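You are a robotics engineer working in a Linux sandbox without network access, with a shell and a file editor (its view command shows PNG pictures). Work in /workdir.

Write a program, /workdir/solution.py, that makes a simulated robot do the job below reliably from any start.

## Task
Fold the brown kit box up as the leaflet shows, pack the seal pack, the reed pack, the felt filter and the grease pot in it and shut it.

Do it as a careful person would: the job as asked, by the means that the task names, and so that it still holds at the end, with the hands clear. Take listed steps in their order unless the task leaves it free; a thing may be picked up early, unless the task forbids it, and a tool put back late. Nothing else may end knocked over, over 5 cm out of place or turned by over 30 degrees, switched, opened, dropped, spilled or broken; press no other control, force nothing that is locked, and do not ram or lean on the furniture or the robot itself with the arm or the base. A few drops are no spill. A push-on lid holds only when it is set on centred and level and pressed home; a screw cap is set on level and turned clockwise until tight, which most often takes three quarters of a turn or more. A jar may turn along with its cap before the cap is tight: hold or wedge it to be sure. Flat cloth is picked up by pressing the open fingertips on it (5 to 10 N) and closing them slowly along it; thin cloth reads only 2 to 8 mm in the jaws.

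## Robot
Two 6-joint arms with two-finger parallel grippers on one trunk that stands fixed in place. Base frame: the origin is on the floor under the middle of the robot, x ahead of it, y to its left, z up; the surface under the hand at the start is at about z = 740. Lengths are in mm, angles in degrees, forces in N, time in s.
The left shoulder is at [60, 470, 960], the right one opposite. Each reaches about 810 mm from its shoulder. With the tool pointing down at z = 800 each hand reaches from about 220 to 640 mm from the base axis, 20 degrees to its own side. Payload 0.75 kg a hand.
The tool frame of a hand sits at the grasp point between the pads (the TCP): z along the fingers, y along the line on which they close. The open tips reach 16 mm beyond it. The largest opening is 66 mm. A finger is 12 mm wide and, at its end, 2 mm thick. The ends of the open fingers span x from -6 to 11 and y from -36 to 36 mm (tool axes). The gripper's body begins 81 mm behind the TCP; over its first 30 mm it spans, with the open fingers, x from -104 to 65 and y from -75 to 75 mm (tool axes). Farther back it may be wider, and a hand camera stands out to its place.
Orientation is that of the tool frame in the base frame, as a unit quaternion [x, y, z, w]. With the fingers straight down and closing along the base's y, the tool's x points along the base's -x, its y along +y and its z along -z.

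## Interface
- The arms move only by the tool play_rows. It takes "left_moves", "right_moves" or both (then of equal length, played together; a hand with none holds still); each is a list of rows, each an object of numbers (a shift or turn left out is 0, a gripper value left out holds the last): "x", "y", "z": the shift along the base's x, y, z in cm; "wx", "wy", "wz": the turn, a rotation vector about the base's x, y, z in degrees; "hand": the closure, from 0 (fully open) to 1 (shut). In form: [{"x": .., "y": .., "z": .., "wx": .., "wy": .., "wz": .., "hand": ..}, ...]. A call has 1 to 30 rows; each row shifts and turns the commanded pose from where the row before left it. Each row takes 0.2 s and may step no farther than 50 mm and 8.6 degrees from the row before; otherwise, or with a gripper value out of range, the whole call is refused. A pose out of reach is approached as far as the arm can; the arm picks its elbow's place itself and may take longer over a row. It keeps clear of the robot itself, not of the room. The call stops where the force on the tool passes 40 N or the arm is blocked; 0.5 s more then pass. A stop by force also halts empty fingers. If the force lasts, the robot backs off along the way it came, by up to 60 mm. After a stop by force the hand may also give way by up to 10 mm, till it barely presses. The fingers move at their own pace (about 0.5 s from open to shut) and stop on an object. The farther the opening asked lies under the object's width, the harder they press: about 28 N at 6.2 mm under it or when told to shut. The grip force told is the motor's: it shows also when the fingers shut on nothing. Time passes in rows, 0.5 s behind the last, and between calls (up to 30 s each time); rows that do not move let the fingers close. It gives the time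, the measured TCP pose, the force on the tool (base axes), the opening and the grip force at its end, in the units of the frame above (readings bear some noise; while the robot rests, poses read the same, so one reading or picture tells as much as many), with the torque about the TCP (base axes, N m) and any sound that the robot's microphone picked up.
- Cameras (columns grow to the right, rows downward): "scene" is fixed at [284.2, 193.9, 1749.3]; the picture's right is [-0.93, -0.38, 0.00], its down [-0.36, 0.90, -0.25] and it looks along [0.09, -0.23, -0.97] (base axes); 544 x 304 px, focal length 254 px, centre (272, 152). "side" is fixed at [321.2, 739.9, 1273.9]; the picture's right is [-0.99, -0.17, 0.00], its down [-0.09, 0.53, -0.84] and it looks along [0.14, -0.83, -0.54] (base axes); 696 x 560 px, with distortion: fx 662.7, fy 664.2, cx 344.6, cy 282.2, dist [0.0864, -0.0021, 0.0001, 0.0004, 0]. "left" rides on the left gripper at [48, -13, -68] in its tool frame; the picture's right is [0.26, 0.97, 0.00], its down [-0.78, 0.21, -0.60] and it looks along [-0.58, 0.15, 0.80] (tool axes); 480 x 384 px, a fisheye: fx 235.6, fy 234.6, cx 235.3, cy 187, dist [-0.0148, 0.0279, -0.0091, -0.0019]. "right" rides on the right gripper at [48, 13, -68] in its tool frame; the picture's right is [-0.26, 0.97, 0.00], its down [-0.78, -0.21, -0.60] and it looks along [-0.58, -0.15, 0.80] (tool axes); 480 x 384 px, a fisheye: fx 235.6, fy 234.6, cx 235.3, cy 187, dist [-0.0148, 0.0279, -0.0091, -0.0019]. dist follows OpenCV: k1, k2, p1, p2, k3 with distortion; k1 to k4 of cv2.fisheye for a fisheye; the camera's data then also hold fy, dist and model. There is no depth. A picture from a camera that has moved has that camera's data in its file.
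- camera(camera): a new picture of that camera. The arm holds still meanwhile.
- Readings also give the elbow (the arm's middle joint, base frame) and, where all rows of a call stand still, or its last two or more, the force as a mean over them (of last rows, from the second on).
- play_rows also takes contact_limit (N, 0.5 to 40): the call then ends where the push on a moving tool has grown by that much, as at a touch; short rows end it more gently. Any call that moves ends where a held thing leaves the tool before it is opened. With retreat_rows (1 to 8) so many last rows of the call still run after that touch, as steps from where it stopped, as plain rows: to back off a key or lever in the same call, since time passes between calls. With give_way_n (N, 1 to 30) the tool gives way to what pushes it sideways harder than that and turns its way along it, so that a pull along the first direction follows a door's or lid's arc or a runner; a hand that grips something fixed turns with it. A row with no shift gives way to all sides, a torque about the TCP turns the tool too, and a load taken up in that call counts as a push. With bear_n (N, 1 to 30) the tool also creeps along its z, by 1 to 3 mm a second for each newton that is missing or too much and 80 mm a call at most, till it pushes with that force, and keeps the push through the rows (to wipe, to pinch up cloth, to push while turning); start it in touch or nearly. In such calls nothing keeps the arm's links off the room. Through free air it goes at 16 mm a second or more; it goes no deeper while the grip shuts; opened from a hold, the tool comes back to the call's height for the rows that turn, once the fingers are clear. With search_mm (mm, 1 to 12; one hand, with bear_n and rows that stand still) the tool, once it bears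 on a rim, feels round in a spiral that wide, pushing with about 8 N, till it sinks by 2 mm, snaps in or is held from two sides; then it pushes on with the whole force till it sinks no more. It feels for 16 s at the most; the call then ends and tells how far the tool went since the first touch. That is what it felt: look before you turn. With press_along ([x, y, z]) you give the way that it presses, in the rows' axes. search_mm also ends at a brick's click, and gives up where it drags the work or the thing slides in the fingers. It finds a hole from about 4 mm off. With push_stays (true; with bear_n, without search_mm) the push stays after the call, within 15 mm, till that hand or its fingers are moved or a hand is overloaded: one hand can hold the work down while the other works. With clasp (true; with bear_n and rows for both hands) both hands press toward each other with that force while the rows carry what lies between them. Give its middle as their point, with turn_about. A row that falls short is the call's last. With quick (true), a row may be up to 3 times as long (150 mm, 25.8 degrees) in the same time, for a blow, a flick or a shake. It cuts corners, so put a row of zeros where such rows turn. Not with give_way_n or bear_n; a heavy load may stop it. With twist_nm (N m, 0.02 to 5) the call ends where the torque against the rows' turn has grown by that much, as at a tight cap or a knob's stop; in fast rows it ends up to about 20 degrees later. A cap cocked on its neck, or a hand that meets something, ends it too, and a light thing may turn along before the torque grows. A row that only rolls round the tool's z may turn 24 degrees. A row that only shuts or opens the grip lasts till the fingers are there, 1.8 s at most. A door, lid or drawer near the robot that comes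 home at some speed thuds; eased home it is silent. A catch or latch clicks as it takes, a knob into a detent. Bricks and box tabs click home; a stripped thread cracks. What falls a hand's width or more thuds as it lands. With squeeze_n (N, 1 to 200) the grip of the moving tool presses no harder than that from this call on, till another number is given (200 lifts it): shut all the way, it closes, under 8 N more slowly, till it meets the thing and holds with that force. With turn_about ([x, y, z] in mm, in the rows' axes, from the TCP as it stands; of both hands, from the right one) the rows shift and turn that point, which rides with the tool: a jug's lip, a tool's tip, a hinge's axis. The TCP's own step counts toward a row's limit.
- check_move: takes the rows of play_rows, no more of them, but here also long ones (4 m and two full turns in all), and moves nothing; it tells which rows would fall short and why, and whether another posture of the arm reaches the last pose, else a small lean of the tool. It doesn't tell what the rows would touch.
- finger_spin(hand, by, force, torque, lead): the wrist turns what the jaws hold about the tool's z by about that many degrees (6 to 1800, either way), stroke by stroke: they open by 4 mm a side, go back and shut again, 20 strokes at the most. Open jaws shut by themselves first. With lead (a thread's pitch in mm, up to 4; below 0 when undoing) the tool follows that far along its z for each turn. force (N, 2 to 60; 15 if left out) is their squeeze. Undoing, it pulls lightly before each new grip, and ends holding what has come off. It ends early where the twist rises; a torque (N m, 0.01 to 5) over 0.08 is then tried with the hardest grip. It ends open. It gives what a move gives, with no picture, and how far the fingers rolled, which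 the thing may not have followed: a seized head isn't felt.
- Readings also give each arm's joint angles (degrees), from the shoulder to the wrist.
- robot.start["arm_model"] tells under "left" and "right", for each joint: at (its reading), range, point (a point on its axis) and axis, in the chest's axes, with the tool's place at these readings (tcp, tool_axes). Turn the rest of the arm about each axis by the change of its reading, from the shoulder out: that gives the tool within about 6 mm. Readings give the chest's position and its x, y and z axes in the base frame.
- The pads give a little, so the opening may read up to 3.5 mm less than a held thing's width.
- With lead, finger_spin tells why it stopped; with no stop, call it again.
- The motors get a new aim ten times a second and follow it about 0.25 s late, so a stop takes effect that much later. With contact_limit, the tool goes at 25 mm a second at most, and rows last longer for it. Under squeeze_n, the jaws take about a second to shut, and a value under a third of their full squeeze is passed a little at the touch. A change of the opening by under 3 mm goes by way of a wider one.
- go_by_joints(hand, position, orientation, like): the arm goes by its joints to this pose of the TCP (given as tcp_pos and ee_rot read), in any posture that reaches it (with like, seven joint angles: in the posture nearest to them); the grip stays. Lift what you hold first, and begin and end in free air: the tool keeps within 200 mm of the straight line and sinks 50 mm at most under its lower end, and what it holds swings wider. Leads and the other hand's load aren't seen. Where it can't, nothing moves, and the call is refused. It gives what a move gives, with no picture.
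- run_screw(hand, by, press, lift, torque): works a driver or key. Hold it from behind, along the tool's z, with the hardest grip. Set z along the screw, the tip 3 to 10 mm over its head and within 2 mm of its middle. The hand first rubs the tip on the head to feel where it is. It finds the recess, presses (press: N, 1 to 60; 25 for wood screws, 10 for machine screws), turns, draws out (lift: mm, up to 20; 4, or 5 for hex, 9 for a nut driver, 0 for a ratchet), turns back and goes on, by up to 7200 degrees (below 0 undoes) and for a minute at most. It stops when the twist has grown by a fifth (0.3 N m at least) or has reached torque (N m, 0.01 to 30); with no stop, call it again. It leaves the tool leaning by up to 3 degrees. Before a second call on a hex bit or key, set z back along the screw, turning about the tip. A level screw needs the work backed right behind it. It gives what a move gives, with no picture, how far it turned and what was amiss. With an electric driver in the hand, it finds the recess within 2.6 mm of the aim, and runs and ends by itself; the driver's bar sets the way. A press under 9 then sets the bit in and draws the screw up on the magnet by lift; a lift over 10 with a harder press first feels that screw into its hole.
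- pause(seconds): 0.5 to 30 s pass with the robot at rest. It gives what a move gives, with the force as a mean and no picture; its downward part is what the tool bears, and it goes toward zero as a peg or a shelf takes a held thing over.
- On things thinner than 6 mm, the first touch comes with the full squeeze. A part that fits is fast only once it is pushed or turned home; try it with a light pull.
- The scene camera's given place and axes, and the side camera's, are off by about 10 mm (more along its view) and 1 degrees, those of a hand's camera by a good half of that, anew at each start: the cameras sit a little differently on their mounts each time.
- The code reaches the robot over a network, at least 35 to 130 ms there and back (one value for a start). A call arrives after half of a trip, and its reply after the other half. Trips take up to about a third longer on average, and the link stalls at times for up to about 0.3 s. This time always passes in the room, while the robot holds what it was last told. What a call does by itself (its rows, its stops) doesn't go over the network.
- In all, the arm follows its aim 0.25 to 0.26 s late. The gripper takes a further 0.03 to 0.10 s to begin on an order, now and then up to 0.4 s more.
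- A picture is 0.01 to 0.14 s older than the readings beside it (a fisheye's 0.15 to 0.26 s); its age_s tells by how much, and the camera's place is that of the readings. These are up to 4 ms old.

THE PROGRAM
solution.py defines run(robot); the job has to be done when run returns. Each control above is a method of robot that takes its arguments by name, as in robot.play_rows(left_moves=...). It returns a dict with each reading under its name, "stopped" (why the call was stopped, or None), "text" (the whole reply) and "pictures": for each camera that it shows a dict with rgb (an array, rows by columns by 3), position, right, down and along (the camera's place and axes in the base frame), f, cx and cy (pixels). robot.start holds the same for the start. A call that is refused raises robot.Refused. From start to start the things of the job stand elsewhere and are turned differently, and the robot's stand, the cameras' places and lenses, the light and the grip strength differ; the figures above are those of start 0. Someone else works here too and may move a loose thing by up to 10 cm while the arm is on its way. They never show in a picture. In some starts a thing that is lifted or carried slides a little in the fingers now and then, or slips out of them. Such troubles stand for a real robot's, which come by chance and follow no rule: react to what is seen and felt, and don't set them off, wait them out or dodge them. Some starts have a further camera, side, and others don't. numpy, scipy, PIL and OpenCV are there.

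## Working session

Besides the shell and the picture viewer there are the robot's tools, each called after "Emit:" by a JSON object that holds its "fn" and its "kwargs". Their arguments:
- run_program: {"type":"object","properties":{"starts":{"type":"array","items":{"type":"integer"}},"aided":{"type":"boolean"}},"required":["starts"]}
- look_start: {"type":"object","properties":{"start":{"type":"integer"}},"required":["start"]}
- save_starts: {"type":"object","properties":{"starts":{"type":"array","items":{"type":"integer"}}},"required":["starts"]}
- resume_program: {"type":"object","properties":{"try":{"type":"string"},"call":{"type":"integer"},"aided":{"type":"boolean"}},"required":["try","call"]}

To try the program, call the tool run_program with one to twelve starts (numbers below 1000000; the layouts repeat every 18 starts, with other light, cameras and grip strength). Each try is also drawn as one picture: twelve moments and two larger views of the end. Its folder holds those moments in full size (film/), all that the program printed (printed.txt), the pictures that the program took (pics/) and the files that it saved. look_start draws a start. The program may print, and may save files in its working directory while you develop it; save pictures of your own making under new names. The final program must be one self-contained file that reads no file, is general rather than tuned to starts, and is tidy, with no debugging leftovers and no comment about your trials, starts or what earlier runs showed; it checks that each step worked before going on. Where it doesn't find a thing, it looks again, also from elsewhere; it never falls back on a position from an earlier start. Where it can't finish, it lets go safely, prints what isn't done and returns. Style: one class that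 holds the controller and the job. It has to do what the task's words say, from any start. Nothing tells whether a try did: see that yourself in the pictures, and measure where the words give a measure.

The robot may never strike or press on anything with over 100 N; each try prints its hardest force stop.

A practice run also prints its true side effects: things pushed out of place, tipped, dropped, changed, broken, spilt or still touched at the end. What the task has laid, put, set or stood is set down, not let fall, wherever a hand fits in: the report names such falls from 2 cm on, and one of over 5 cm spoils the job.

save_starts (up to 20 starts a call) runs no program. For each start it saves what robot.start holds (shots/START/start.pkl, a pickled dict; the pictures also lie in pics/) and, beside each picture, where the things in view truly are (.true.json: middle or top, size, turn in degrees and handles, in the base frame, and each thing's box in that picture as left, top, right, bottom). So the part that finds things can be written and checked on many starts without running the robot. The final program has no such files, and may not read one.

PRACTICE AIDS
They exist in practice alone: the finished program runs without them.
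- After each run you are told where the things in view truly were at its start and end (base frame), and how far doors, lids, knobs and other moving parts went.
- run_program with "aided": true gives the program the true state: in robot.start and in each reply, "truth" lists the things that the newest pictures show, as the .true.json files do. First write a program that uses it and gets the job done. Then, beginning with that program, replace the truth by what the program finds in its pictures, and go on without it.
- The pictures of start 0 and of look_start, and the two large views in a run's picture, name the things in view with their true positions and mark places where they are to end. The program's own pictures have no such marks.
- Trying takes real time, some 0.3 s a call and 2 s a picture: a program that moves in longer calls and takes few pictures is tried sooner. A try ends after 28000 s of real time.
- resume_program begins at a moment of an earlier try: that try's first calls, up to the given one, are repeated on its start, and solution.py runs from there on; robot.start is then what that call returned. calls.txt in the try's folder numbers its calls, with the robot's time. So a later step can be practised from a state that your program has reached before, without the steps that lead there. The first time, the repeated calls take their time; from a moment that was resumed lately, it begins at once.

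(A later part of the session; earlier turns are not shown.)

View /workdir/tmp/a.png

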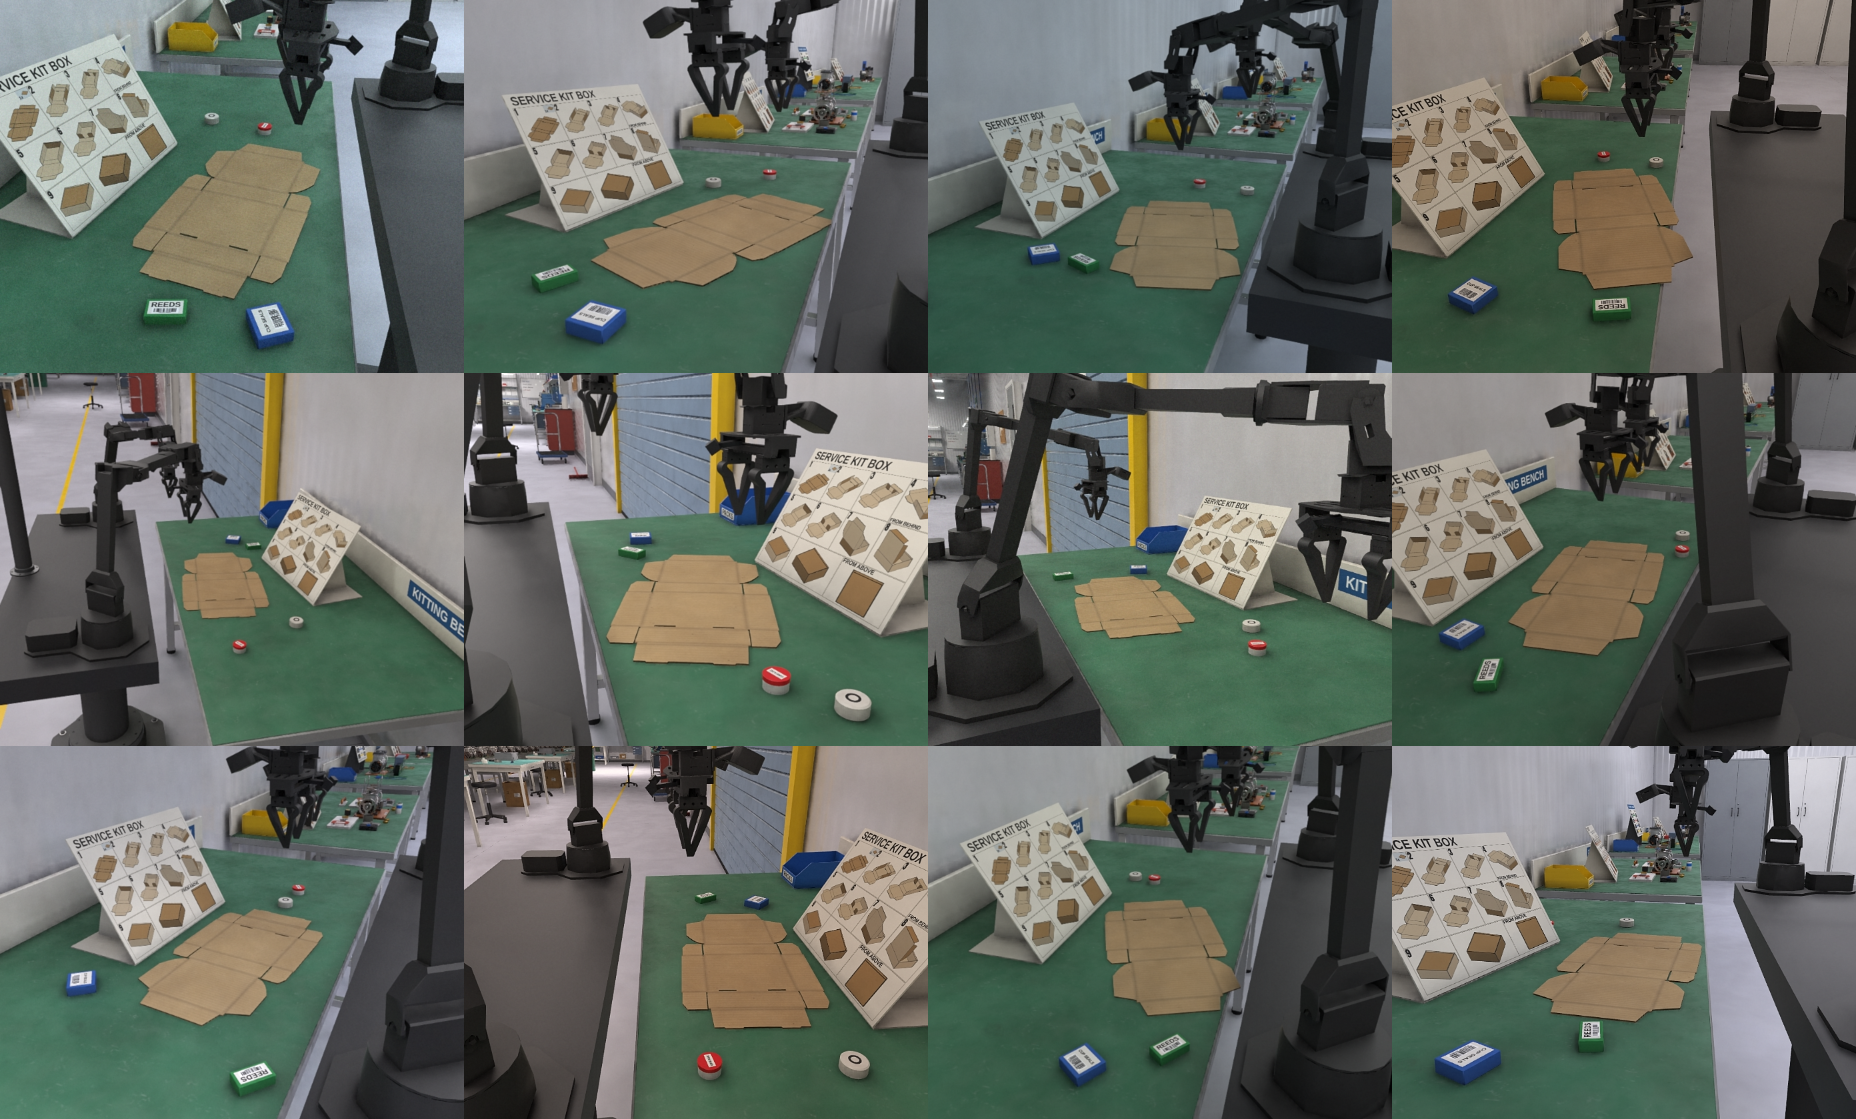

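View /workdir/tmp/b.png

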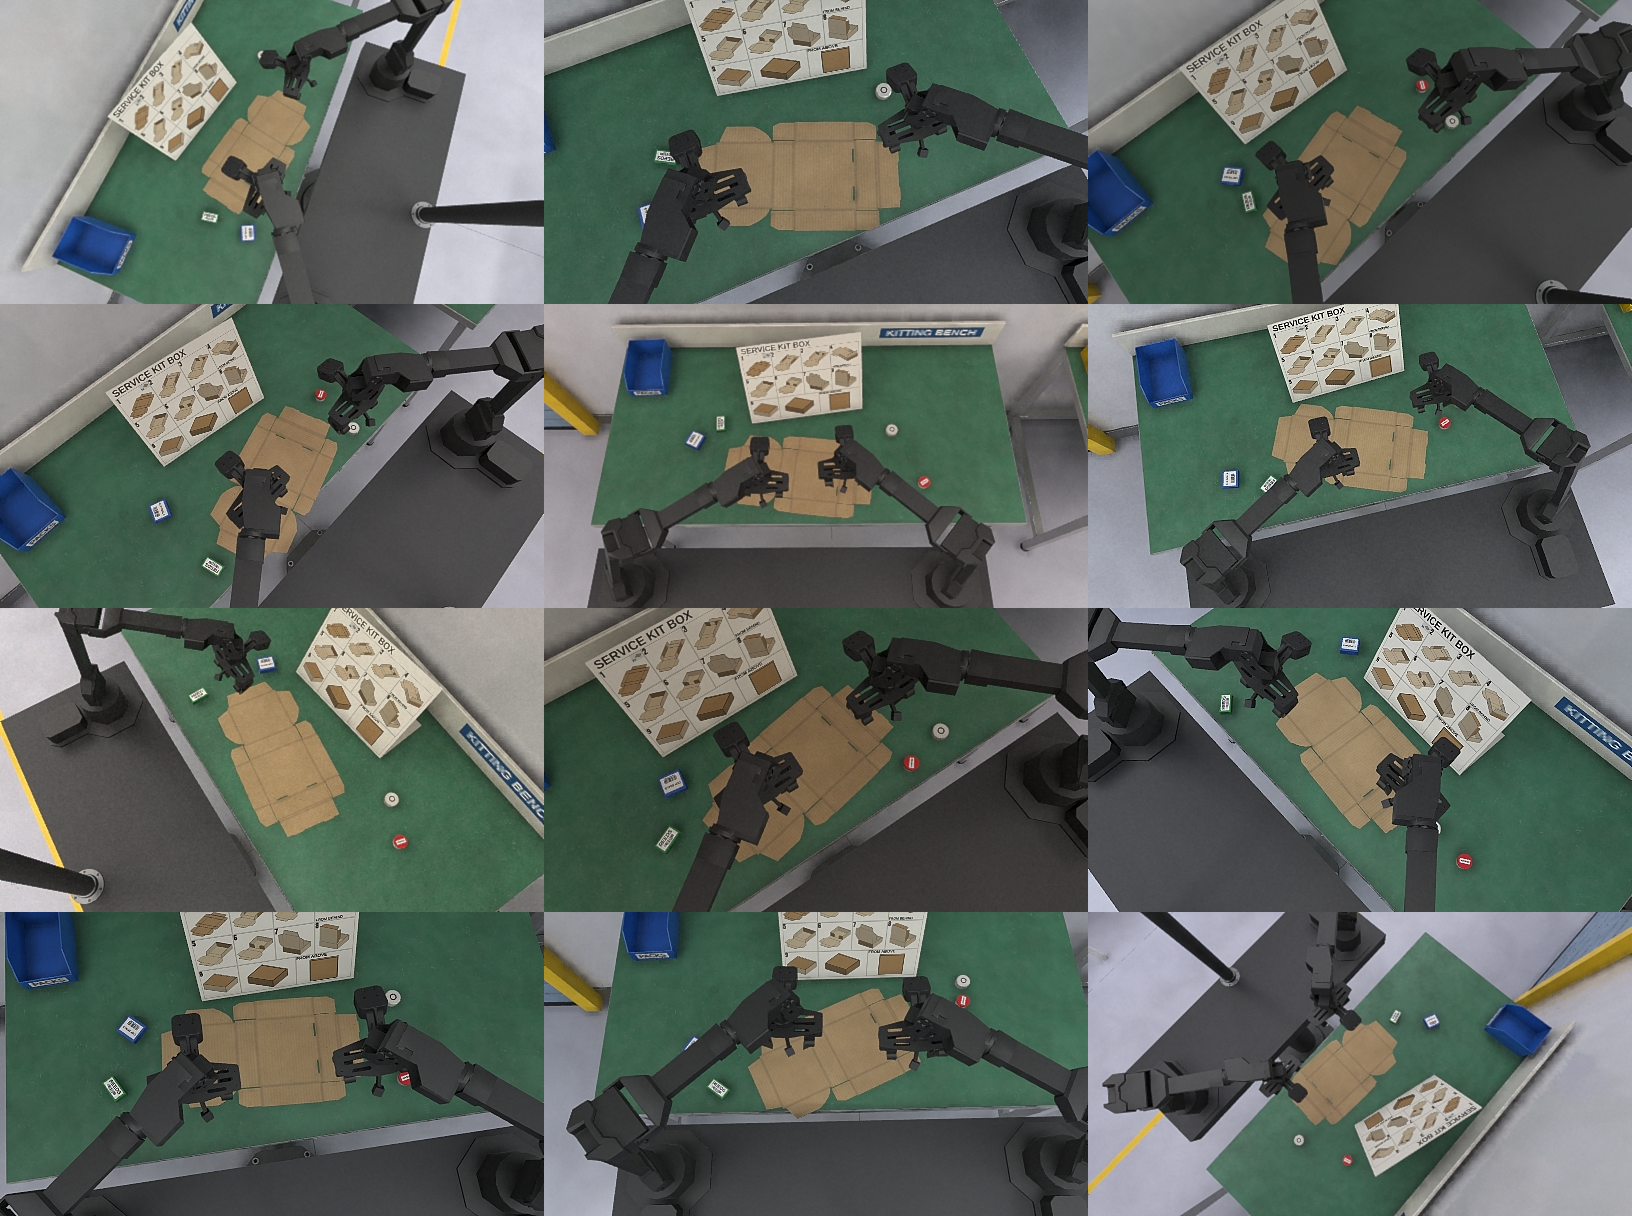

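```bash
cd /workdir; cat > solution.py <<'E'
import numpy as np, time, json
from scipy.spatial.transform import Rotation as Rot

def run(robot):
    r = robot.start
    print(json.dumps(r.get('truth')))
    cmd = {h: (np.array(r[h+'_tcp_pos']), Rot.from_quat(r[h+'_ee_rot'])) for h in ('left','right')}
    def go(h, p, R, hand=None):
        p0,R0 = cmd[h]
        d = np.array(p)-p0; w = (R*R0.inv()).as_rotvec(degrees=True)
        n = int(max(np.linalg.norm(d)/40, np.linalg.norm(w)/8))+1
        row = dict(x=d[0]/n/10,y=d[1]/n/10,z=d[2]/n/10,wx=w[0]/n,wy=w[1]/n,wz=w[2]/n)
        if hand is not None: row['hand']=hand
        t=time.time()
        out = robot.play_rows(**{h+'_moves':[row]*n})
        print('real',time.time()-t, list(out['pictures']))
        print(out['text']); print('cmd',p)
        cmd[h]=(np.array(p,float),R)
        return out
    D = Rot.from_quat([0,1,0,0])
    go('left',[350,400,1030],D)
    for (p,pitch) in [([560,-30,1000],20),([620,60,980],25),([620,-80,980],25),([600,60,900],25),([600,-80,900],25)]:
        R = Rot.from_euler('z',15,degrees=True)*Rot.from_euler('y',-pitch,degrees=True)*D
        go('right',p,R)
        t=time.time()
        o=robot.camera(camera='right')
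        print('cam real',time.time()-t, o.keys())
E
python3 - <<'E'
import pickle,numpy as np,cv2
d=pickle.load(open('/workdir/shots/9/start.pkl','rb'))
p=d['pictures']['scene']
def ray(p,u,v):
    r=p['right']*(u-p['cx'])/p['f']+p['down']*(v-p['cy'])/p['f']+p['along']
    return p['position']+r*(740-p['position'][2])/r[2]
print(ray(p,202,88),ray(p,354,75))
d=pickle.load(open('/workdir/shots/4/start.pkl','rb'))
p=d['pictures']['scene']
print(ray(p,751-544,422-304),ray(p,862-544,409-304),ray(p,592-544,524-304),ray(p,1027-544,522-304))
E
```

```text
[632.79542459 178.50105207 740.        ] [ 612.50749143 -237.19057126  740.        ]
[670.02294725 159.68746931 740.        ] [ 727.26526713 -258.90461645  740.        ] [279.53974362 674.5305012  740.        ] [ 292.79524128 -803.37842739  740.        ]
```

```bash
cd /workdir; sed -i 's/for (p,pitch) in .*/for (p,pitch) in [([560,-50,980],15),([640,50,980],15),([660,-130,980],15),([610,50,890],15),([620,-130,890],15),([600,-40,830],15)]:/; s/from_euler(.z.,15/from_euler("z",20/' solution.py; grep -n "pitch" solution.py
```

```text
22:    for (p,pitch) in [([560,-50,980],15),([640,50,980],15),([660,-130,980],15),([610,50,890],15),([620,-130,890],15),([600,-40,830],15)]:
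23:        R = Rot.from_euler("z",20,degrees=True)*Rot.from_euler('y',-pitch,degrees=True)*D
```

Emit:
{"fn": "run_program", "kwargs": {"starts": [4], "aided": true}}

```text
start 4: the program ran to its end; ended at 13 s after 13 calls; force stops 0; side effects: none; picture: runs/002_start4/film.png
truly, at the start (base frame, mm): brown kit box middle [447.0, -84.0, 741.0], turned -6.0 degrees; seal pack middle [585.0, 364.0, 750.0], turned 155.0 degrees; brown kit box inside top [447.0, -82.0, 743.0], turned -6.0 degrees; reed pack middle [652.0, 276.0, 749.0], turned 4.0 degrees; felt filter middle [620.0, -360.0, 750.0], turned 171.0 degrees; grease pot middle [415.0, -458.0, 750.0], turned 122.0 degrees; brown kit box left front ear middle [318.0, -178.0, 741.0], turned to -0.0 degrees (shut 90.0, open 0.0); brown kit box left side middle [329.0, -71.0, 741.0], turned to 0.0 degrees (shut 90.0, open 0.0); brown kit box front wall middle [435.0, -191.0, 741.0], turned to -0.0 degrees (shut 90.0, open 0.0); brown kit box left back ear middle [341.0, 36.0, 741.0], turned to 0.0 degrees (shut 90.0, open 0.0); brown kit box wall top middle [431.0, -221.0, 741.0], turned to -0.0 degrees (shut 90.0, open 0.0); brown kit box inner wall middle [428.0, -250.0, 741.0], turned to -0.0 degrees (shut 90.0, open 0.0); brown kit box left lid wing middle [364.0, 141.0, 741.0], turned to 0.0 degrees (shut 90.0, open 0.0); brown kit box back wall middle [459.0, 24.0, 741.0], turned to -0.0 degrees (shut 90.0, open 0.0); brown kit box lid middle [470.0, 126.0, 741.0], turned to 0.0 degrees (shut 90.0, open 0.0); brown kit box right front ear middle [552.0, -204.0, 741.0], turned to -0.0 degrees (shut 90.0, open 0.0)
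truly, at the end (base frame, mm): brown kit box middle [447.0, -84.0, 741.0], turned -6.0 degrees; seal pack middle [585.0, 364.0, 750.0], turned 155.0 degrees; brown kit box inside top [447.0, -82.0, 743.0], turned -6.0 degrees; reed pack middle [652.0, 276.0, 749.0], turned 4.0 degrees; felt filter middle [620.0, -360.0, 750.0], turned 171.0 degrees; grease pot middle [415.0, -458.0, 750.0], turned 122.0 degrees; brown kit box front wall middle [435.0, -191.0, 741.0], turned to -0.0 degrees (shut 90.0, open 0.0); brown kit box wall top middle [431.0, -221.0, 741.0], turned to -0.0 degrees (shut 90.0, open 0.0); brown kit box inner wall middle [428.0, -250.0, 741.0], turned to -0.0 degrees (shut 90.0, open 0.0); brown kit box right front ear middle [552.0, -204.0, 741.0], turned to -0.0 degrees (shut 90.0, open 0.0); brown kit box right side middle [564.0, -97.0, 741.0], turned to 0.0 degrees (shut 90.0, open 0.0); brown kit box left front ear middle [318.0, -178.0, 741.0], turned to -0.0 degrees (shut 90.0, open 0.0); brown kit box left side middle [329.0, -71.0, 741.0], turned to 0.0 degrees (shut 90.0, open 0.0); brown kit box back wall middle [459.0, 24.0, 741.0], turned to -0.0 degrees (shut 90.0, open 0.0); brown kit box right back ear middle [576.0, 10.0, 741.0], turned to 0.0 degrees (shut 90.0, open 0.0); brown kit box left back ear middle [341.0, 36.0, 741.0], turned to 0.0 degrees (shut 90.0, open 0.0)
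truly, parts that move: brown kit box left front ear turns from 90 (shut) to 0 (open) degrees: -0 at the start, -0 to -0 on the way, -0 at the end; brown kit box left side turns from 90 (shut) to 0 (open) degrees: 0 at the start, 0 to 0 on the way, 0 at the end; brown kit box front wall turns from 90 (shut) to 0 (open) degrees: -0 at the start, -0 to -0 on the way, -0 at the end; brown kit box left back ear turns from 90 (shut) to 0 (open) degrees: 0 at the start, 0 to 0 on the way, 0 at the end; brown kit box wall top turns from 90 (shut) to 0 (open) degrees: -0 at the start, -0 to -0 on the way, -0 at the end; brown kit box inner wall turns from 90 (shut) to 0 (open) degrees: -0 at the start, -0 to -0 on the way, -0 at the end; brown kit box left lid wing turns from 90 (shut) to 0 (open) degrees: 0 at the start, 0 to 0 on the way, 0 at the end; brown kit box back wall turns from 90 (shut) to 0 (open) degrees: -0 at the start, -0 to -0 on the way, -0 at the end

left_opening: 66.0
left_finger_force: 0.0
left_joint angles: [12.4, -11.0, 0.0, 107.6, 1.2, 84.3, 12.2]
left_elbow: [61.1, 470.1, 1266.0]
right_tcp_pos: [474.5, -76.7, 904.0]
right_ee_rot: [-0.137, 0.986, 0.02, 0.097]
right_wrist_force: [-9.9, -10.3, -1.8]
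right_ft_torque: [0.19, -0.07, -0.01]
right_opening: 66.0
right_finger_force: 0.1
right_joint angles: [45.2, 40.4, 0.0, 59.1, -5.2, 70.3, 30.6]
right_elbow: [229.1, -300.0, 1150.0]
right joints allow a turn about the tool's z of: [140.0, -200.0]
chest position: [0.0, 0.0, 960.1]
chest axes: [[1.0, 0.0, 0.0], [0.0, 1.0, 0.0], [0.0, 0.0, 1.0]]
cmd [610, 50, 890]
cam real 0.8161258697509766 dict_keys(['stopped', 'text', 'taken', 'truth', 'pictures'])
real 0.8398051261901855 []
clock: 11.1
left_tcp_pos: [348.5, 402.3, 1032.1]
left_ee_rot: [0.0, 1.0, -0.009, -0.009]
left_wrist_force: [6.2, -1.9, 1.1]
left_ft_torque: [0.04, 0.09, 0.03]
left_opening: 66.0
left_finger_force: 0.0
left_joint angles: [12.4, -11.1, 0.0, 107.6, 1.2, 84.2, 12.2]
left_elbow: [61.1, 470.1, 1266.0]
right_tcp_pos: [483.4, -253.7, 892.9]
right_ee_rot: [-0.137, 0.987, 0.016, 0.086]
right_wrist_force: [9.4, 5.1, -1.5]
right_ft_torque: [-0.08, 0.16, 0.0]
right_opening: 66.0
right_finger_force: 0.0
right_joint angles: [27.7, 22.3, 0.0, 92.5, -1.9, 55.4, 12.8]
right_elbow: [209.0, -391.8, 1215.1]
right joints allow a turn about the tool's z of: [160.0, -180.0]
chest position: [0.0, 0.0, 960.1]
chest axes: [[1.0, 0.0, 0.0], [0.0, 1.0, 0.0], [0.0, 0.0, 1.0]]
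cmd [620, -130, 890]
cam real 0.9032118320465088 dict_keys(['stopped', 'text', 'taken', 'truth', 'pictures'])
real 0.7671730518341064 []
clock: 12.4
left_tcp_pos: [348.4, 402.4, 1032.1]
left_ee_rot: [0.0, 1.0, -0.009, -0.008]
left_wrist_force: [4.8, -2.0, 0.9]
left_ft_torque: [0.07, 0.12, -0.01]
left_opening: 66.0
left_finger_force: 0.2
left_joint angles: [12.4, -11.1, 0.0, 107.6, 1.2, 84.2, 12.2]
left_elbow: [61.1, 470.1, 1266.0]
right_tcp_pos: [461.4, -169.5, 844.7]
right_ee_rot: [-0.136, 0.986, 0.02, 0.095]
right_wrist_force: [-7.1, -5.1, 1.1]
right_ft_torque: [-0.11, 0.22, -0.04]
right_opening: 66.0
right_finger_force: 0.0
right_joint angles: [38.2, 30.5, 0.0, 88.9, -4.6, 50.2, 25.1]
right_elbow: [220.1, -344.0, 1187.9]
right joints allow a turn about the tool's z of: [150.0, -200.0]
chest position: [0.0, 0.0, 960.1]
chest axes: [[1.0, 0.0, 0.0], [0.0, 1.0, 0.0], [0.0, 0.0, 1.0]]
cmd [600, -40, 830]
cam real 0.9640026092529297 dict_keys(['stopped', 'text', 'taken', 'truth', 'pictures'])
```

```bash
cd /workdir/runs/002_start4; ls . pics film; cat calls.txt | cut -c1-250; grep -v -E "^(left_|chest|right_(ft|open|fing|elb))" printed.txt | cut -c1-400 | head -50
```

```text
.:
calls.txt
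film
film.png
pics
printed.txt
solution.py

film:
00_0s.png
01_0s.png
02_6s.png
03_6s.png
04_6s.png
05_6s.png
06_11s.png
07_11s.png
08_11s.png
09_11s.png
10_13s.png
11_13s.png

pics:
000_left.json
000_left.png
000_right.json
000_right.png
000_scene.json
000_scene.png
000_side.json
000_side.png
003_right.json
003_right.png
006_right.json
006_right.png
008_right.json
008_right.png
010_right.json
010_right.png
013_right.json
013_right.png
015_right.json
015_right.png
1 2.5 s play_rows
2 4.6 s play_rows
3 4.7 s camera
4 5.5 s play_rows
5 5.6 s camera
6 7.5 s play_rows
7 7.6 s camera
8 9.4 s play_rows
9 9.5 s camera
10 11.1 s play_rows
11 11.2 s camera
12 12.4 s play_rows
13 12.8 s camera
[{"name": "brown kit box", "centre": [447.0, -84.0, 741.0], "size": [183.0, 163.0, 3.0], "yaw": -6.0, "tilt": 0, "foot_top_z": [740.0, 743.0]}, {"name": "seal pack", "centre": [585.0, 364.0, 750.0], "size": [58.0, 54.0, 20.0], "yaw": 155.0, "tilt": 0, "foot_top_z": [740.0, 760.0]}, {"name": "brown kit box inside", "top": [447.0, -82.0, 743.0], "size": [156.0, 126.0], "yaw": -6.0}, {"name": "reed p
real 1.2167689800262451 []
clock: 2.5
right_tcp_pos: [316.1, -159.4, 1053.8]
right_ee_rot: [0.0, 1.0, -0.004, -0.004]
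right_wrist_force: [-2.2, -2.0, -1.3]
right_joint angles: [50.5, 8.9, 0.0, 79.9, 0.2, 91.9, 50.4]
left joints allow a turn about the tool's z of: [180.0, -160.0]
cmd [350, 400, 1030]
real 1.0635905265808105 []
clock: 4.6
right_tcp_pos: [505.2, -73.3, 991.9]
right_ee_rot: [-0.136, 0.986, 0.018, 0.095]
right_wrist_force: [-5.8, -4.7, -0.7]
right_joint angles: [43.2, 54.7, 0.0, 15.3, -4.6, 99.9, 26.2]
right hand out of reach, approached as far as the arm can: row 6 (row 6: the arm is stretched; short by 21.0 mm and 2.0 degrees)
right joints allow a turn about the tool's z of: [150.0, -200.0]
cmd [560, -50, 980]
cam real 1.0195653438568115 dict_keys(['stopped', 'text', 'taken', 'truth', 'pictures'])
real 0.4660983085632324 []
clock: 5.5
right_tcp_pos: [505.4, -73.3, 993.5]
right_ee_rot: [-0.136, 0.986, 0.02, 0.097]
right_wrist_force: [-3.7, -4.3, -0.1]
right_joint angles: [43.2, 54.9, 0.0, 14.4, -4.6, 100.2, 26.2]
right hand out of reach, approached as far as the arm can: row 1 (row 1: the arm is stretched; short by 32.0 mm and 0.0 degrees)
right joints allow a turn about the tool's z of: [150.0, -200.0]
cmd [640, 50, 980]
cam real 0.945274829864502 dict_keys(['stopped', 'text', 'taken', 'truth', 'pictures'])
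real 1.2238612174987793 []
clock: 7.5
right_tcp_pos: [527.6, -252.3, 980.2]
right_ee_rot: [-0.135, 0.987, 0.016, 0.085]
right_wrist_force: [12.4, 6.4, 1.8]
right_joint angles: [25.4, 25.6, 0.0, 69.8, -1.2, 74.9, 10.0]
right joints allow a turn about the tool's z of: [160.0, -180.0]
cmd [660, -130, 980]
cam real 0.8774552345275879 dict_keys(['stopped', 'text', 'taken', 'truth', 'pictures'])
real 0.826549768447876 []
clock: 9.4
right_tcp_pos: [474.5, -76.7, 904.0]
right_ee_rot: [-0.137, 0.986, 0.02, 0.097]
right_wrist_force: [-9.9, -10.3, -1.8]
right_joint angles: [45.2, 40.4, 0.0, 59.1, -5.2, 70.3, 30.6]
right joints allow a turn about the tool's z of: [140.0, -200.0]
cmd [610, 50, 890]
cam real 0.8161258697509766 dict_keys(['stopped', 'text', 'taken', 'truth', 'pictures'])
real 0.8398051261901855 []
clock: 11.1
right_tcp_pos: [483.4, -253.7, 892.9]
```

View /workdir/runs/002_start4/film.png

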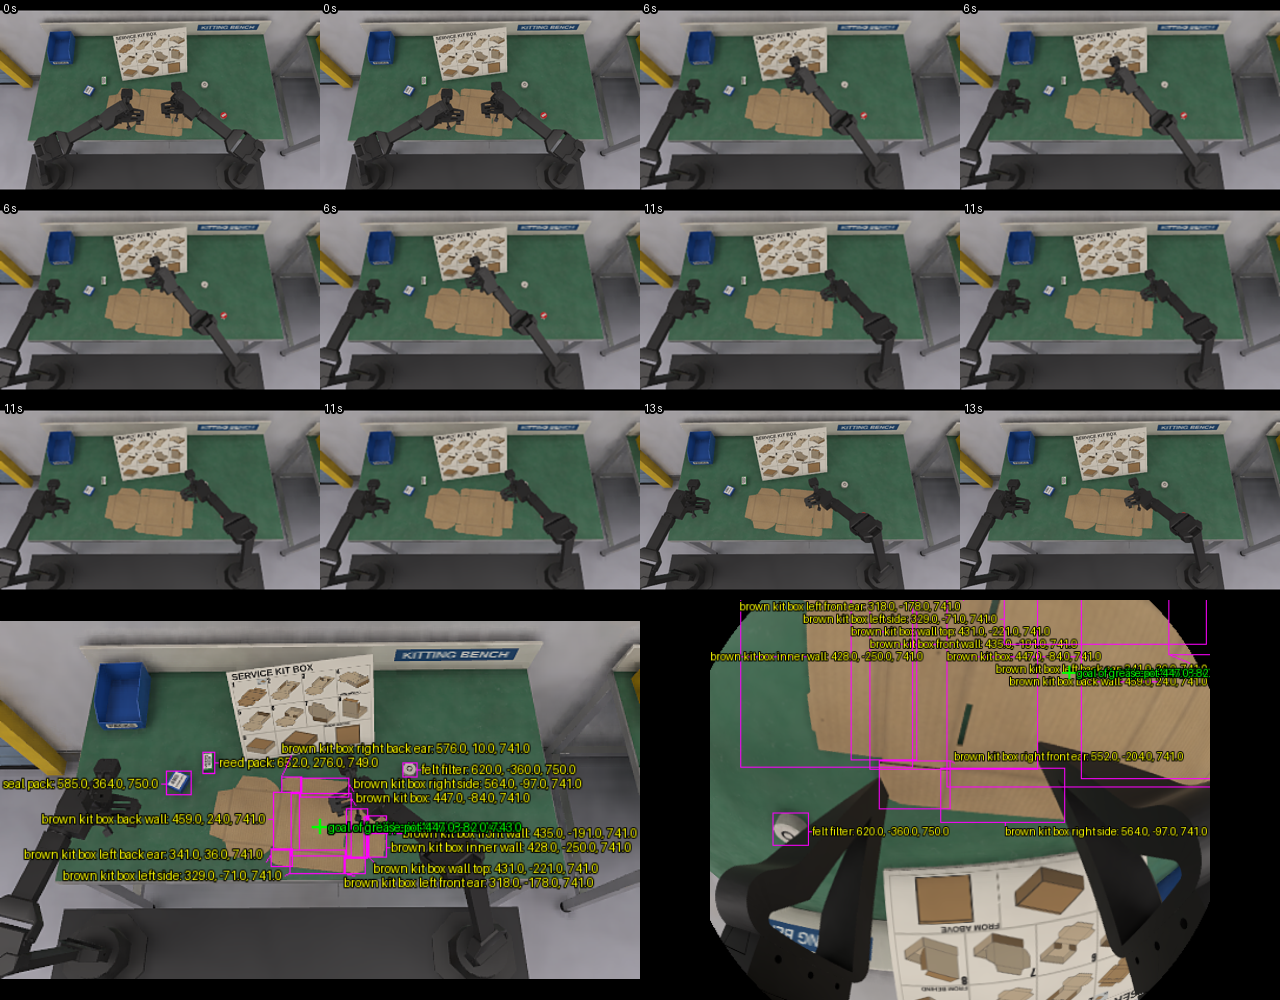

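```bash
cd /workdir; python3 -c "
import cv2,numpy as np
a=cv2.imread('shots/0/pics/000_side.png')[40:370,0:280]
b=cv2.imread('shots/5/pics/000_side.png')[100:410,420:696]
a=cv2.resize(a,None,fx=3.2,fy=3.2,interpolation=cv2.INTER_CUBIC)
b=cv2.resize(b,None,fx=3.2,fy=3.2,interpolation=cv2.INTER_CUBIC)
H=max(a.shape[0],b.shape[0])
a=cv2.copyMakeBorder(a,0,H-a.shape[0],0,0,0);b=cv2.copyMakeBorder(b,0,H-b.shape[0],0,0,0)
cv2.imwrite('tmp/a.png',np.hstack([a,b]))
ims=[cv2.resize(cv2.imread(f'shots/{s}/pics/000_side.png'),(464,373)) for s in range(12,18)]
cv2.imwrite('tmp/b.png',np.vstack([np.hstack(ims[i*3:i*3+3]) for i in range(2)]))
"
```

```text
(no output)
```

View /workdir/tmp/a.png

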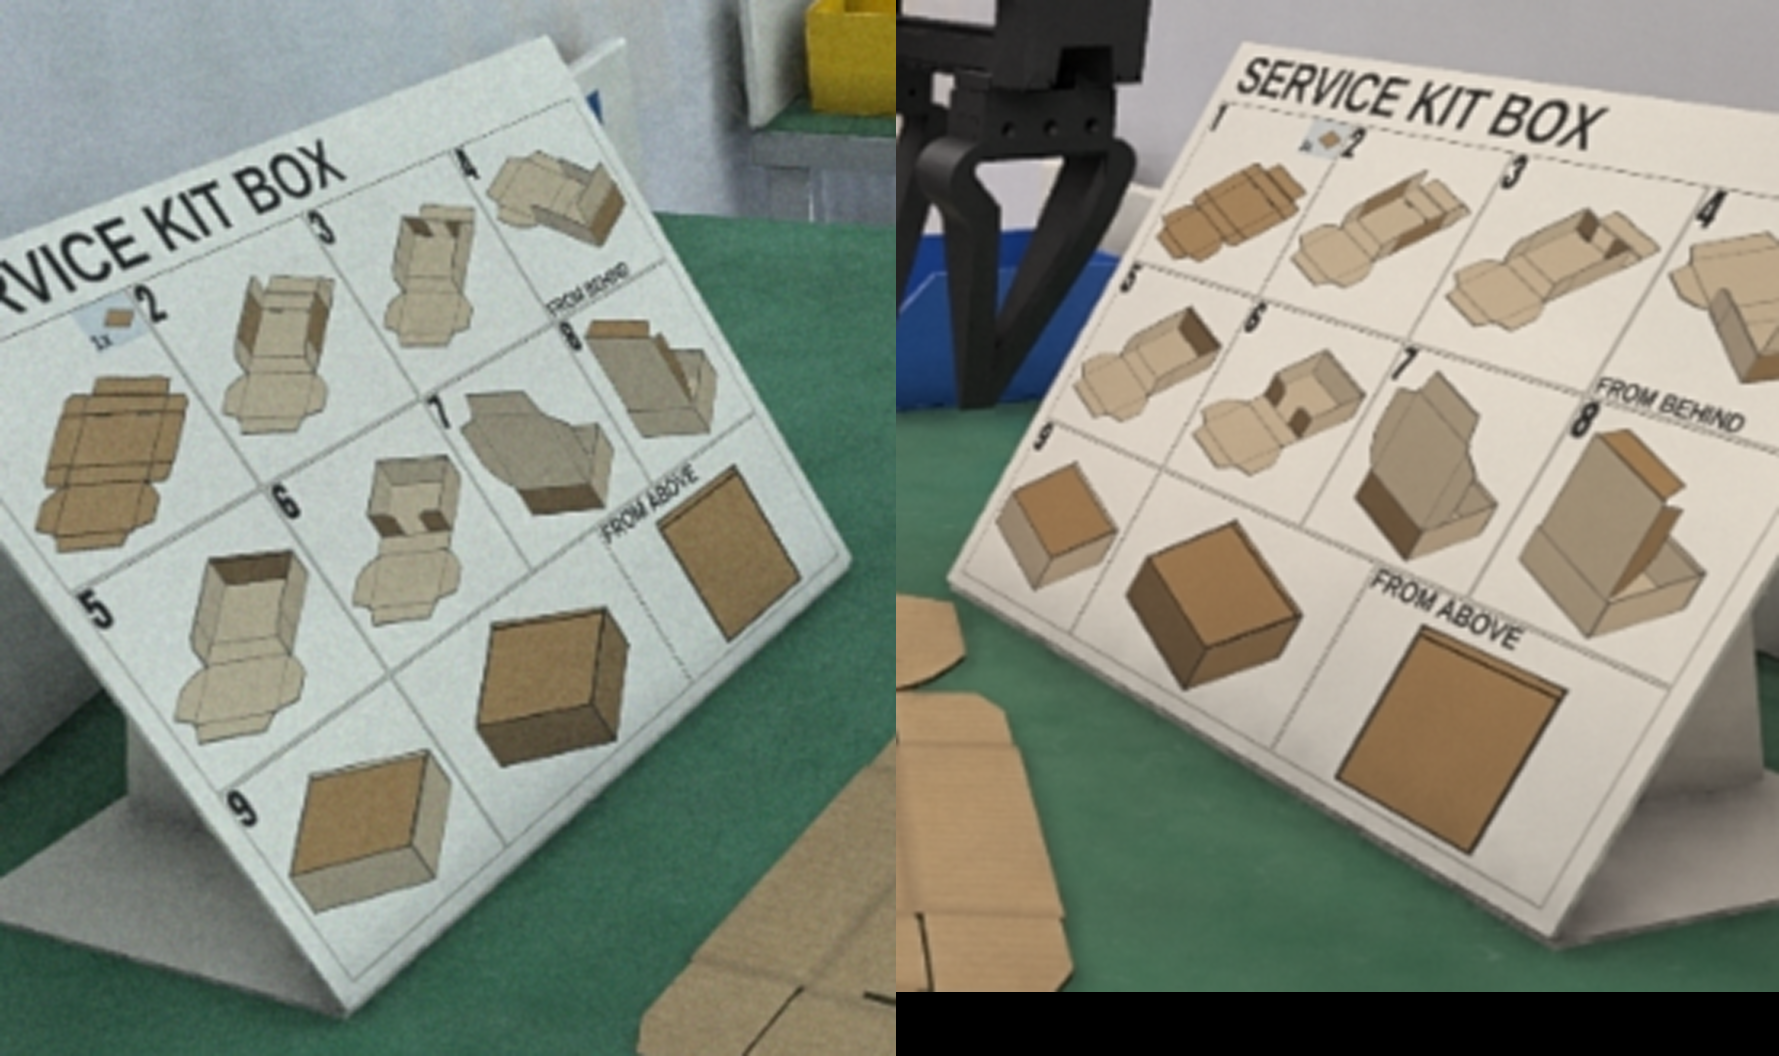

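View /workdir/tmp/b.png

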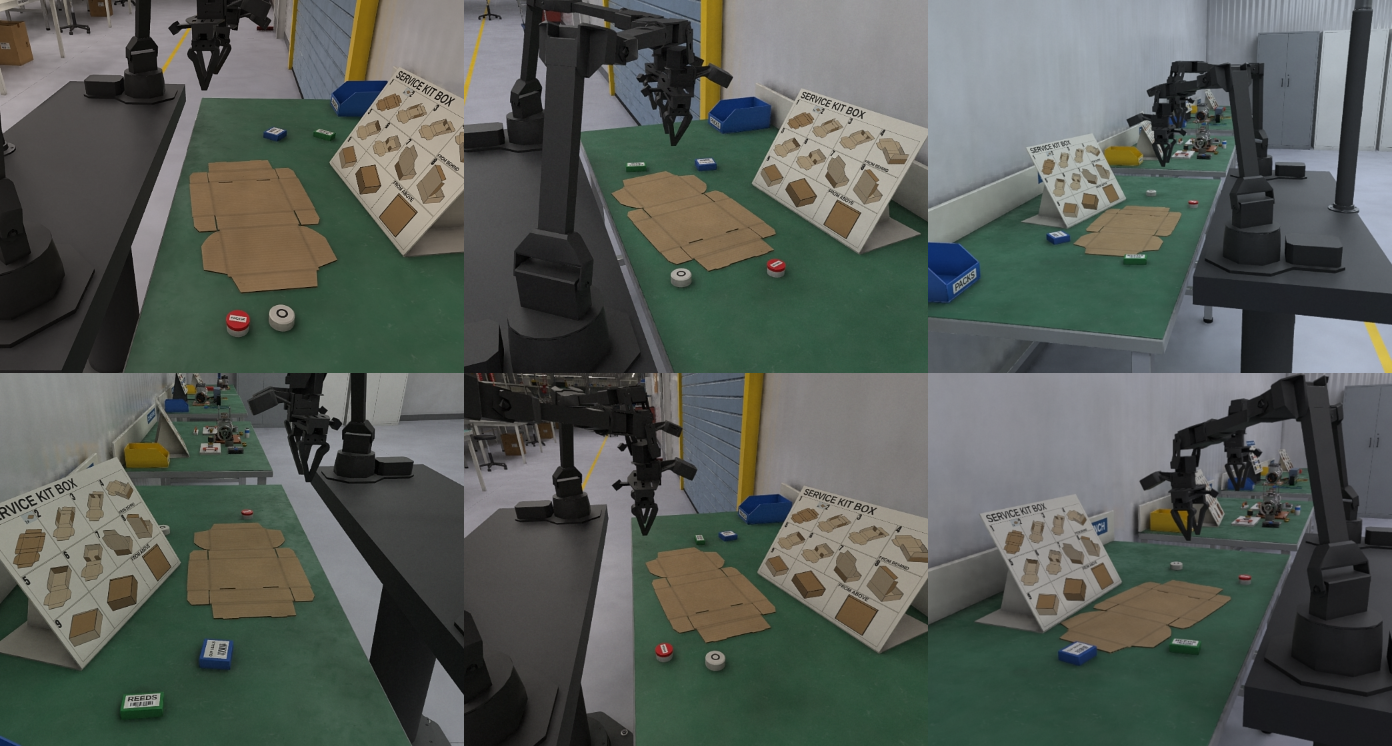

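```bash
cd /workdir; which gcc g++ cc clang rustc; python3 -c "import numba" ; python3 -c "import matplotlib"; python3 -c "import mujoco"; cat > dev/geo0.py <<'E'
import json,glob,numpy as np
from collections import defaultdict
A=[]
for s in range(18):
    th={}
    for f in glob.glob(f'shots/{s}/pics/*.true.json'):
        for t in json.load(open(f))['things']: th[t['name']]=t
    pts={}
    for n,t in th.items():
        if 'brown' not in n: continue
        n=n.replace('brown kit box','').strip()
        for k in ('centre','pivot','top'):
            if k in t: pts[n,k]=np.array(t[k][:2])
        if 'handles' in t: pts[n,'h']=np.array(t['handles'][0][:2])
    A.append([np.array(th['brown kit box']['centre'][:2]),np.radians(th['brown kit box']['yaw']),pts])
R=lambda a:np.array([[np.cos(a),-np.sin(a)],[np.sin(a),np.cos(a)]])
for it in range(10):
    M=defaultdict(list)
    for c,a,pts in A:
        for k,p in pts.items(): M[k].append(R(-a)@(p-c))
    m={k:np.mean(v,0) for k,v in M.items()}
    for e in A:
        P=np.array([m[k] for k in e[2]]);Q=np.array(list(e[2].values()))
        p,q=P-P.mean(0),Q-Q.mean(0)
        e[1]=np.arctan2((p[:,0]*q[:,1]-p[:,1]*q[:,0]).sum(),(p*q).sum()); e[0]=Q.mean(0)-R(e[1])@P.mean(0)
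a0=np.arctan2(m['lid flap','centre'][0]-m['inner wall','centre'][0],m['lid flap','centre'][1]-m['inner wall','centre'][1])
for k in sorted(m): print(k,np.round(R(a0)@m[k],1),np.round(np.std(M[k],0),1),len(M[k]))
json.dump([[*e[0],np.degrees(e[1]-a0)] for e in A],open('dev/poses.json','w'))
E
python3 dev/geo0.py
```

```text
('', 'centre') [-0.2 -0. ] [0.3 0.3] 18
('back wall', 'centre') [ -0.  108.4] [0.2 0.3] 17
('back wall', 'pivot') [ 0.  81.7] [0.2 0.3] 17
('front wall', 'centre') [  -0.  -108.2] [0.3 0.3] 15
('front wall', 'pivot') [ -0.  -81.4] [0.3 0.3] 15
('inner wall', 'centre') [-1.000e-01 -1.675e+02] [0.3 0.2] 12
('inner wall', 'h') [  -0.2 -185.7] [0.2 0.3] 12
('inner wall', 'pivot') [-1.000e-01 -1.412e+02] [0.2 0.2] 12
('inside', 'top') [0.  1.8] [0.3 0.3] 18
('left back ear', 'centre') [-118.2  107.5] [0.2 0.3] 16
('left back ear', 'h') [-107.7  130.3] [0.3 0.3] 16
('left back ear', 'pivot') [-119.    78.3] [0.2 0.3] 16
('left front ear', 'centre') [-118.  -107.6] [0.3 0.3] 16
('left front ear', 'h') [-107.5 -130.2] [0.3 0.2] 16
('left front ear', 'pivot') [-118.8  -78.1] [0.3 0.3] 16
('left lid wing', 'centre') [-107.6  214.6] [0.3 0.3] 16
('left lid wing', 'h') [-124.1  227.1] [0.3 0.2] 16
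('left lid wing', 'pivot') [-87.1 211.4] [0.3 0.3] 16
('left side', 'centre') [-1.182e+02  1.000e-01] [0.3 0.3] 14
('left side', 'pivot') [-91.5  -0.1] [0.2 0.3] 14
('lid', 'centre') [-1.000e-01  2.114e+02] [0.3 0.3] 16
('lid', 'pivot') [-1.000e-01  1.347e+02] [0.3 0.3] 16
('lid flap', 'centre') [-1.000e-01  3.097e+02] [0.3 0.3] 12
('lid flap', 'h') [-2.000e-01  3.247e+02] [0.2 0.2] 12
('lid flap', 'pivot') [-1.000e-01  2.876e+02] [0.4 0.2] 12
('right back ear', 'centre') [117.9 107.8] [0.3 0.2] 9
('right back ear', 'h') [113.6 130.3] [0.2 0.3] 9
('right back ear', 'pivot') [118.7  78.2] [0.3 0.3] 9
('right front ear', 'centre') [ 117.9 -107.4] [0.2 0.3] 8
('right front ear', 'h') [ 113.7 -130. ] [0.3 0.3] 8
('right front ear', 'pivot') [118.6 -78. ] [0.2 0.2] 8
('right lid wing', 'centre') [107.2 214.7] [0.3 0.2] 9
('right lid wing', 'h') [123.9 227.3] [0.2 0.2] 9
('right lid wing', 'pivot') [ 86.9 211.6] [0.3 0.2] 9
('right side', 'centre') [1.18e+02 1.00e-01] [0.3 0.2] 8
('right side', 'pivot') [91.5  0. ] [0.3 0.2] 8
('wall top', 'centre') [  -0.2 -138.2] [0.3 0.2] 12
('wall top', 'pivot') [-1.000e-01 -1.346e+02] [0.2 0.3] 12which: no gcc in (/usr/local/sbin:/usr/local/bin:/usr/sbin:/usr/bin:/sbin:/bin)
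which: no g++ in (/usr/local/sbin:/usr/local/bin:/usr/sbin:/usr/bin:/sbin:/bin)
which: no cc in (/usr/local/sbin:/usr/local/bin:/usr/sbin:/usr/bin:/sbin:/bin)
which: no clang in (/usr/local/sbin:/usr/local/bin:/usr/sbin:/usr/bin:/sbin:/bin)
which: no rustc in (/usr/local/sbin:/usr/local/bin:/usr/sbin:/usr/bin:/sbin:/bin)
Traceback (most recent call last):
  File "<string>", line 1, in <module>
    import numba
ModuleNotFoundError: No module named 'numba'
Traceback (most recent call last):
  File "<string>", line 1, in <module>
    import matplotlib
ModuleNotFoundError: No module named 'matplotlib'
```

```bash
cd /workdir; python3 -c "import mujoco; print(mujoco.__version__)"; python3 -c "
import importlib.metadata as m
print(sorted((d.metadata['Name'],d.version) for d in m.distributions()))"
```

```text
3.10.0
[('PyOpenGL', '3.1.10'), ('absl-py', '2.2.2'), ('etils', '1.12.0'), ('fsspec', '2024.12.0'), ('glfw', '2.10.0'), ('importlib_resources', '6.4.4'), ('mujoco', '3.10.0'), ('numpy', '2.3.5'), ('opencv-python-headless', '4.12.0.88'), ('pillow', '12.3.0'), ('scipy', '1.16.1'), ('typing_extensions', '4.15.0'), ('zipp', '3.21.0')]
```

```bash
cd /workdir; cat > dev/cam.py <<'E'
import numpy as np, cv2, json
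def project(p,P):
    P=np.asarray(P,float)
    A=np.array([p['right'],p['down'],p['along']],float)
    q=(P-np.asarray(p['position']))@A.T
    f=p['f'];fy=p.get('fy',f);m=p.get('model')
    if m=='fisheye':
        r=np.hypot(q[...,0],q[...,1])+1e-9;t=np.arctan2(r,q[...,2]);k=p['dist']
        d=t*(1+k[0]*t**2+k[1]*t**4+k[2]*t**6+k[3]*t**8)
        x,y=q[...,0]/r*d,q[...,1]/r*d
    else:
        x,y=q[...,0]/q[...,2],q[...,1]/q[...,2]
        if m:
            k1,k2,p1,p2,k3=p['dist'];r2=x*x+y*y;g=1+k1*r2+k2*r2**2+k3*r2**3
            x,y=x*g+2*p1*x*y+p2*(r2+2*x*x),y*g+p1*(r2+2*y*y)+2*p2*x*y
    return np.stack([f*x+p['cx'],fy*y+p['cy']],-1)
def load(path):
    p=json.load(open(path[:-4]+'.json')); p['rgb']=cv2.imread(path)[:,:,::-1].copy(); return p
E
python3 - <<'E'
import sys; sys.path.insert(0,'/workdir/dev')
from cam import *
poses=json.load(open('/workdir/dev/poses.json'))
out=[]
S=3
for s,c in [(0,'side'),(5,'side'),(9,'side'),(12,'side'),(1,'side'),(3,'side'),(7,'side'),(8,'side'),(10,'side')]:
    p=load(f'/workdir/shots/{s}/pics/000_{c}.png')
    x,y,a=poses[s];a=np.radians(a)
    v,u=np.meshgrid(np.arange(-230,370,1/S),np.arange(-180,180,1/S))
    P=np.stack([x+u*np.cos(a)-v*np.sin(a),y+u*np.sin(a)+v*np.cos(a),u*0+742],-1)
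    uv=project(p,P).astype(np.float32)
    out.append(cv2.remap(p['rgb'][:,:,::-1],uv[...,0],uv[...,1],cv2.INTER_CUBIC))
def feat(i):
    i=i.astype(np.float32); f=(i[...,2]-i[...,1])/(i[...,2]+i[...,1]+10)
    hi=np.median(f[400:680,550:850]); 
    return np.clip((f-hi)/0.3+1,0,1)
# align all on first with homography, then average the warps
F=[cv2.GaussianBlur(feat(o),(0,0),4) for o in out]
mask=cv2.dilate((F[0]>.5).astype(np.uint8),np.ones((41,41),np.uint8))
acc=[];Ws=[]
for o,f in zip(out,F):
    W=np.eye(3,dtype=np.float32)
    try:
        n,l=cv2.connectedComponents((f>.5).astype(np.uint8)); m=cv2.dilate((l==l[540,700]).astype(np.uint8),np.ones((31,31),np.uint8))
        cc,W=cv2.findTransformECC(F[0],f,W,cv2.MOTION_HOMOGRAPHY,(3,60,1e-5),m,1)
    except Exception as e: print(e); continue
    print(cc)
    if cc>0.95:
        acc.append(cv2.warpPerspective(o,W,o.shape[1::-1],flags=cv2.INTER_CUBIC|cv2.WARP_INVERSE_MAP).astype(np.float32));Ws.append(W)
m=np.mean(acc,0);W=np.mean(Ws,0)
m=cv2.warpPerspective(m,W,m.shape[1::-1],flags=cv2.INTER_CUBIC)
m=np.clip(m*1.5,0,255).astype(np.uint8)
cv2.imwrite('/workdir/dev/blank.png',m)
for t in range(-220,370,20):
    cv2.line(m,((t+230)*S,0),((t+230)*S,12),(255,255,255));cv2.putText(m,str(t),((t+230)*S-12,26),0,.4,(255,255,255))
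for t in range(-160,180,20):
    cv2.line(m,(0,(t+180)*S),(12,(t+180)*S),(255,255,255));cv2.putText(m,str(t),(14,(t+180)*S+4),0,.4,(255,255,255))
cv2.imwrite('/workdir/tmp/a.png',m)
E
```

```text
0.9999999992820641
0.9879858933990734
0.9885416866026098
0.982457014016047
0.8914073027892537
0.7755523057860768
0.9770942585056301
0.9795016209192546
0.8505011894666841
```

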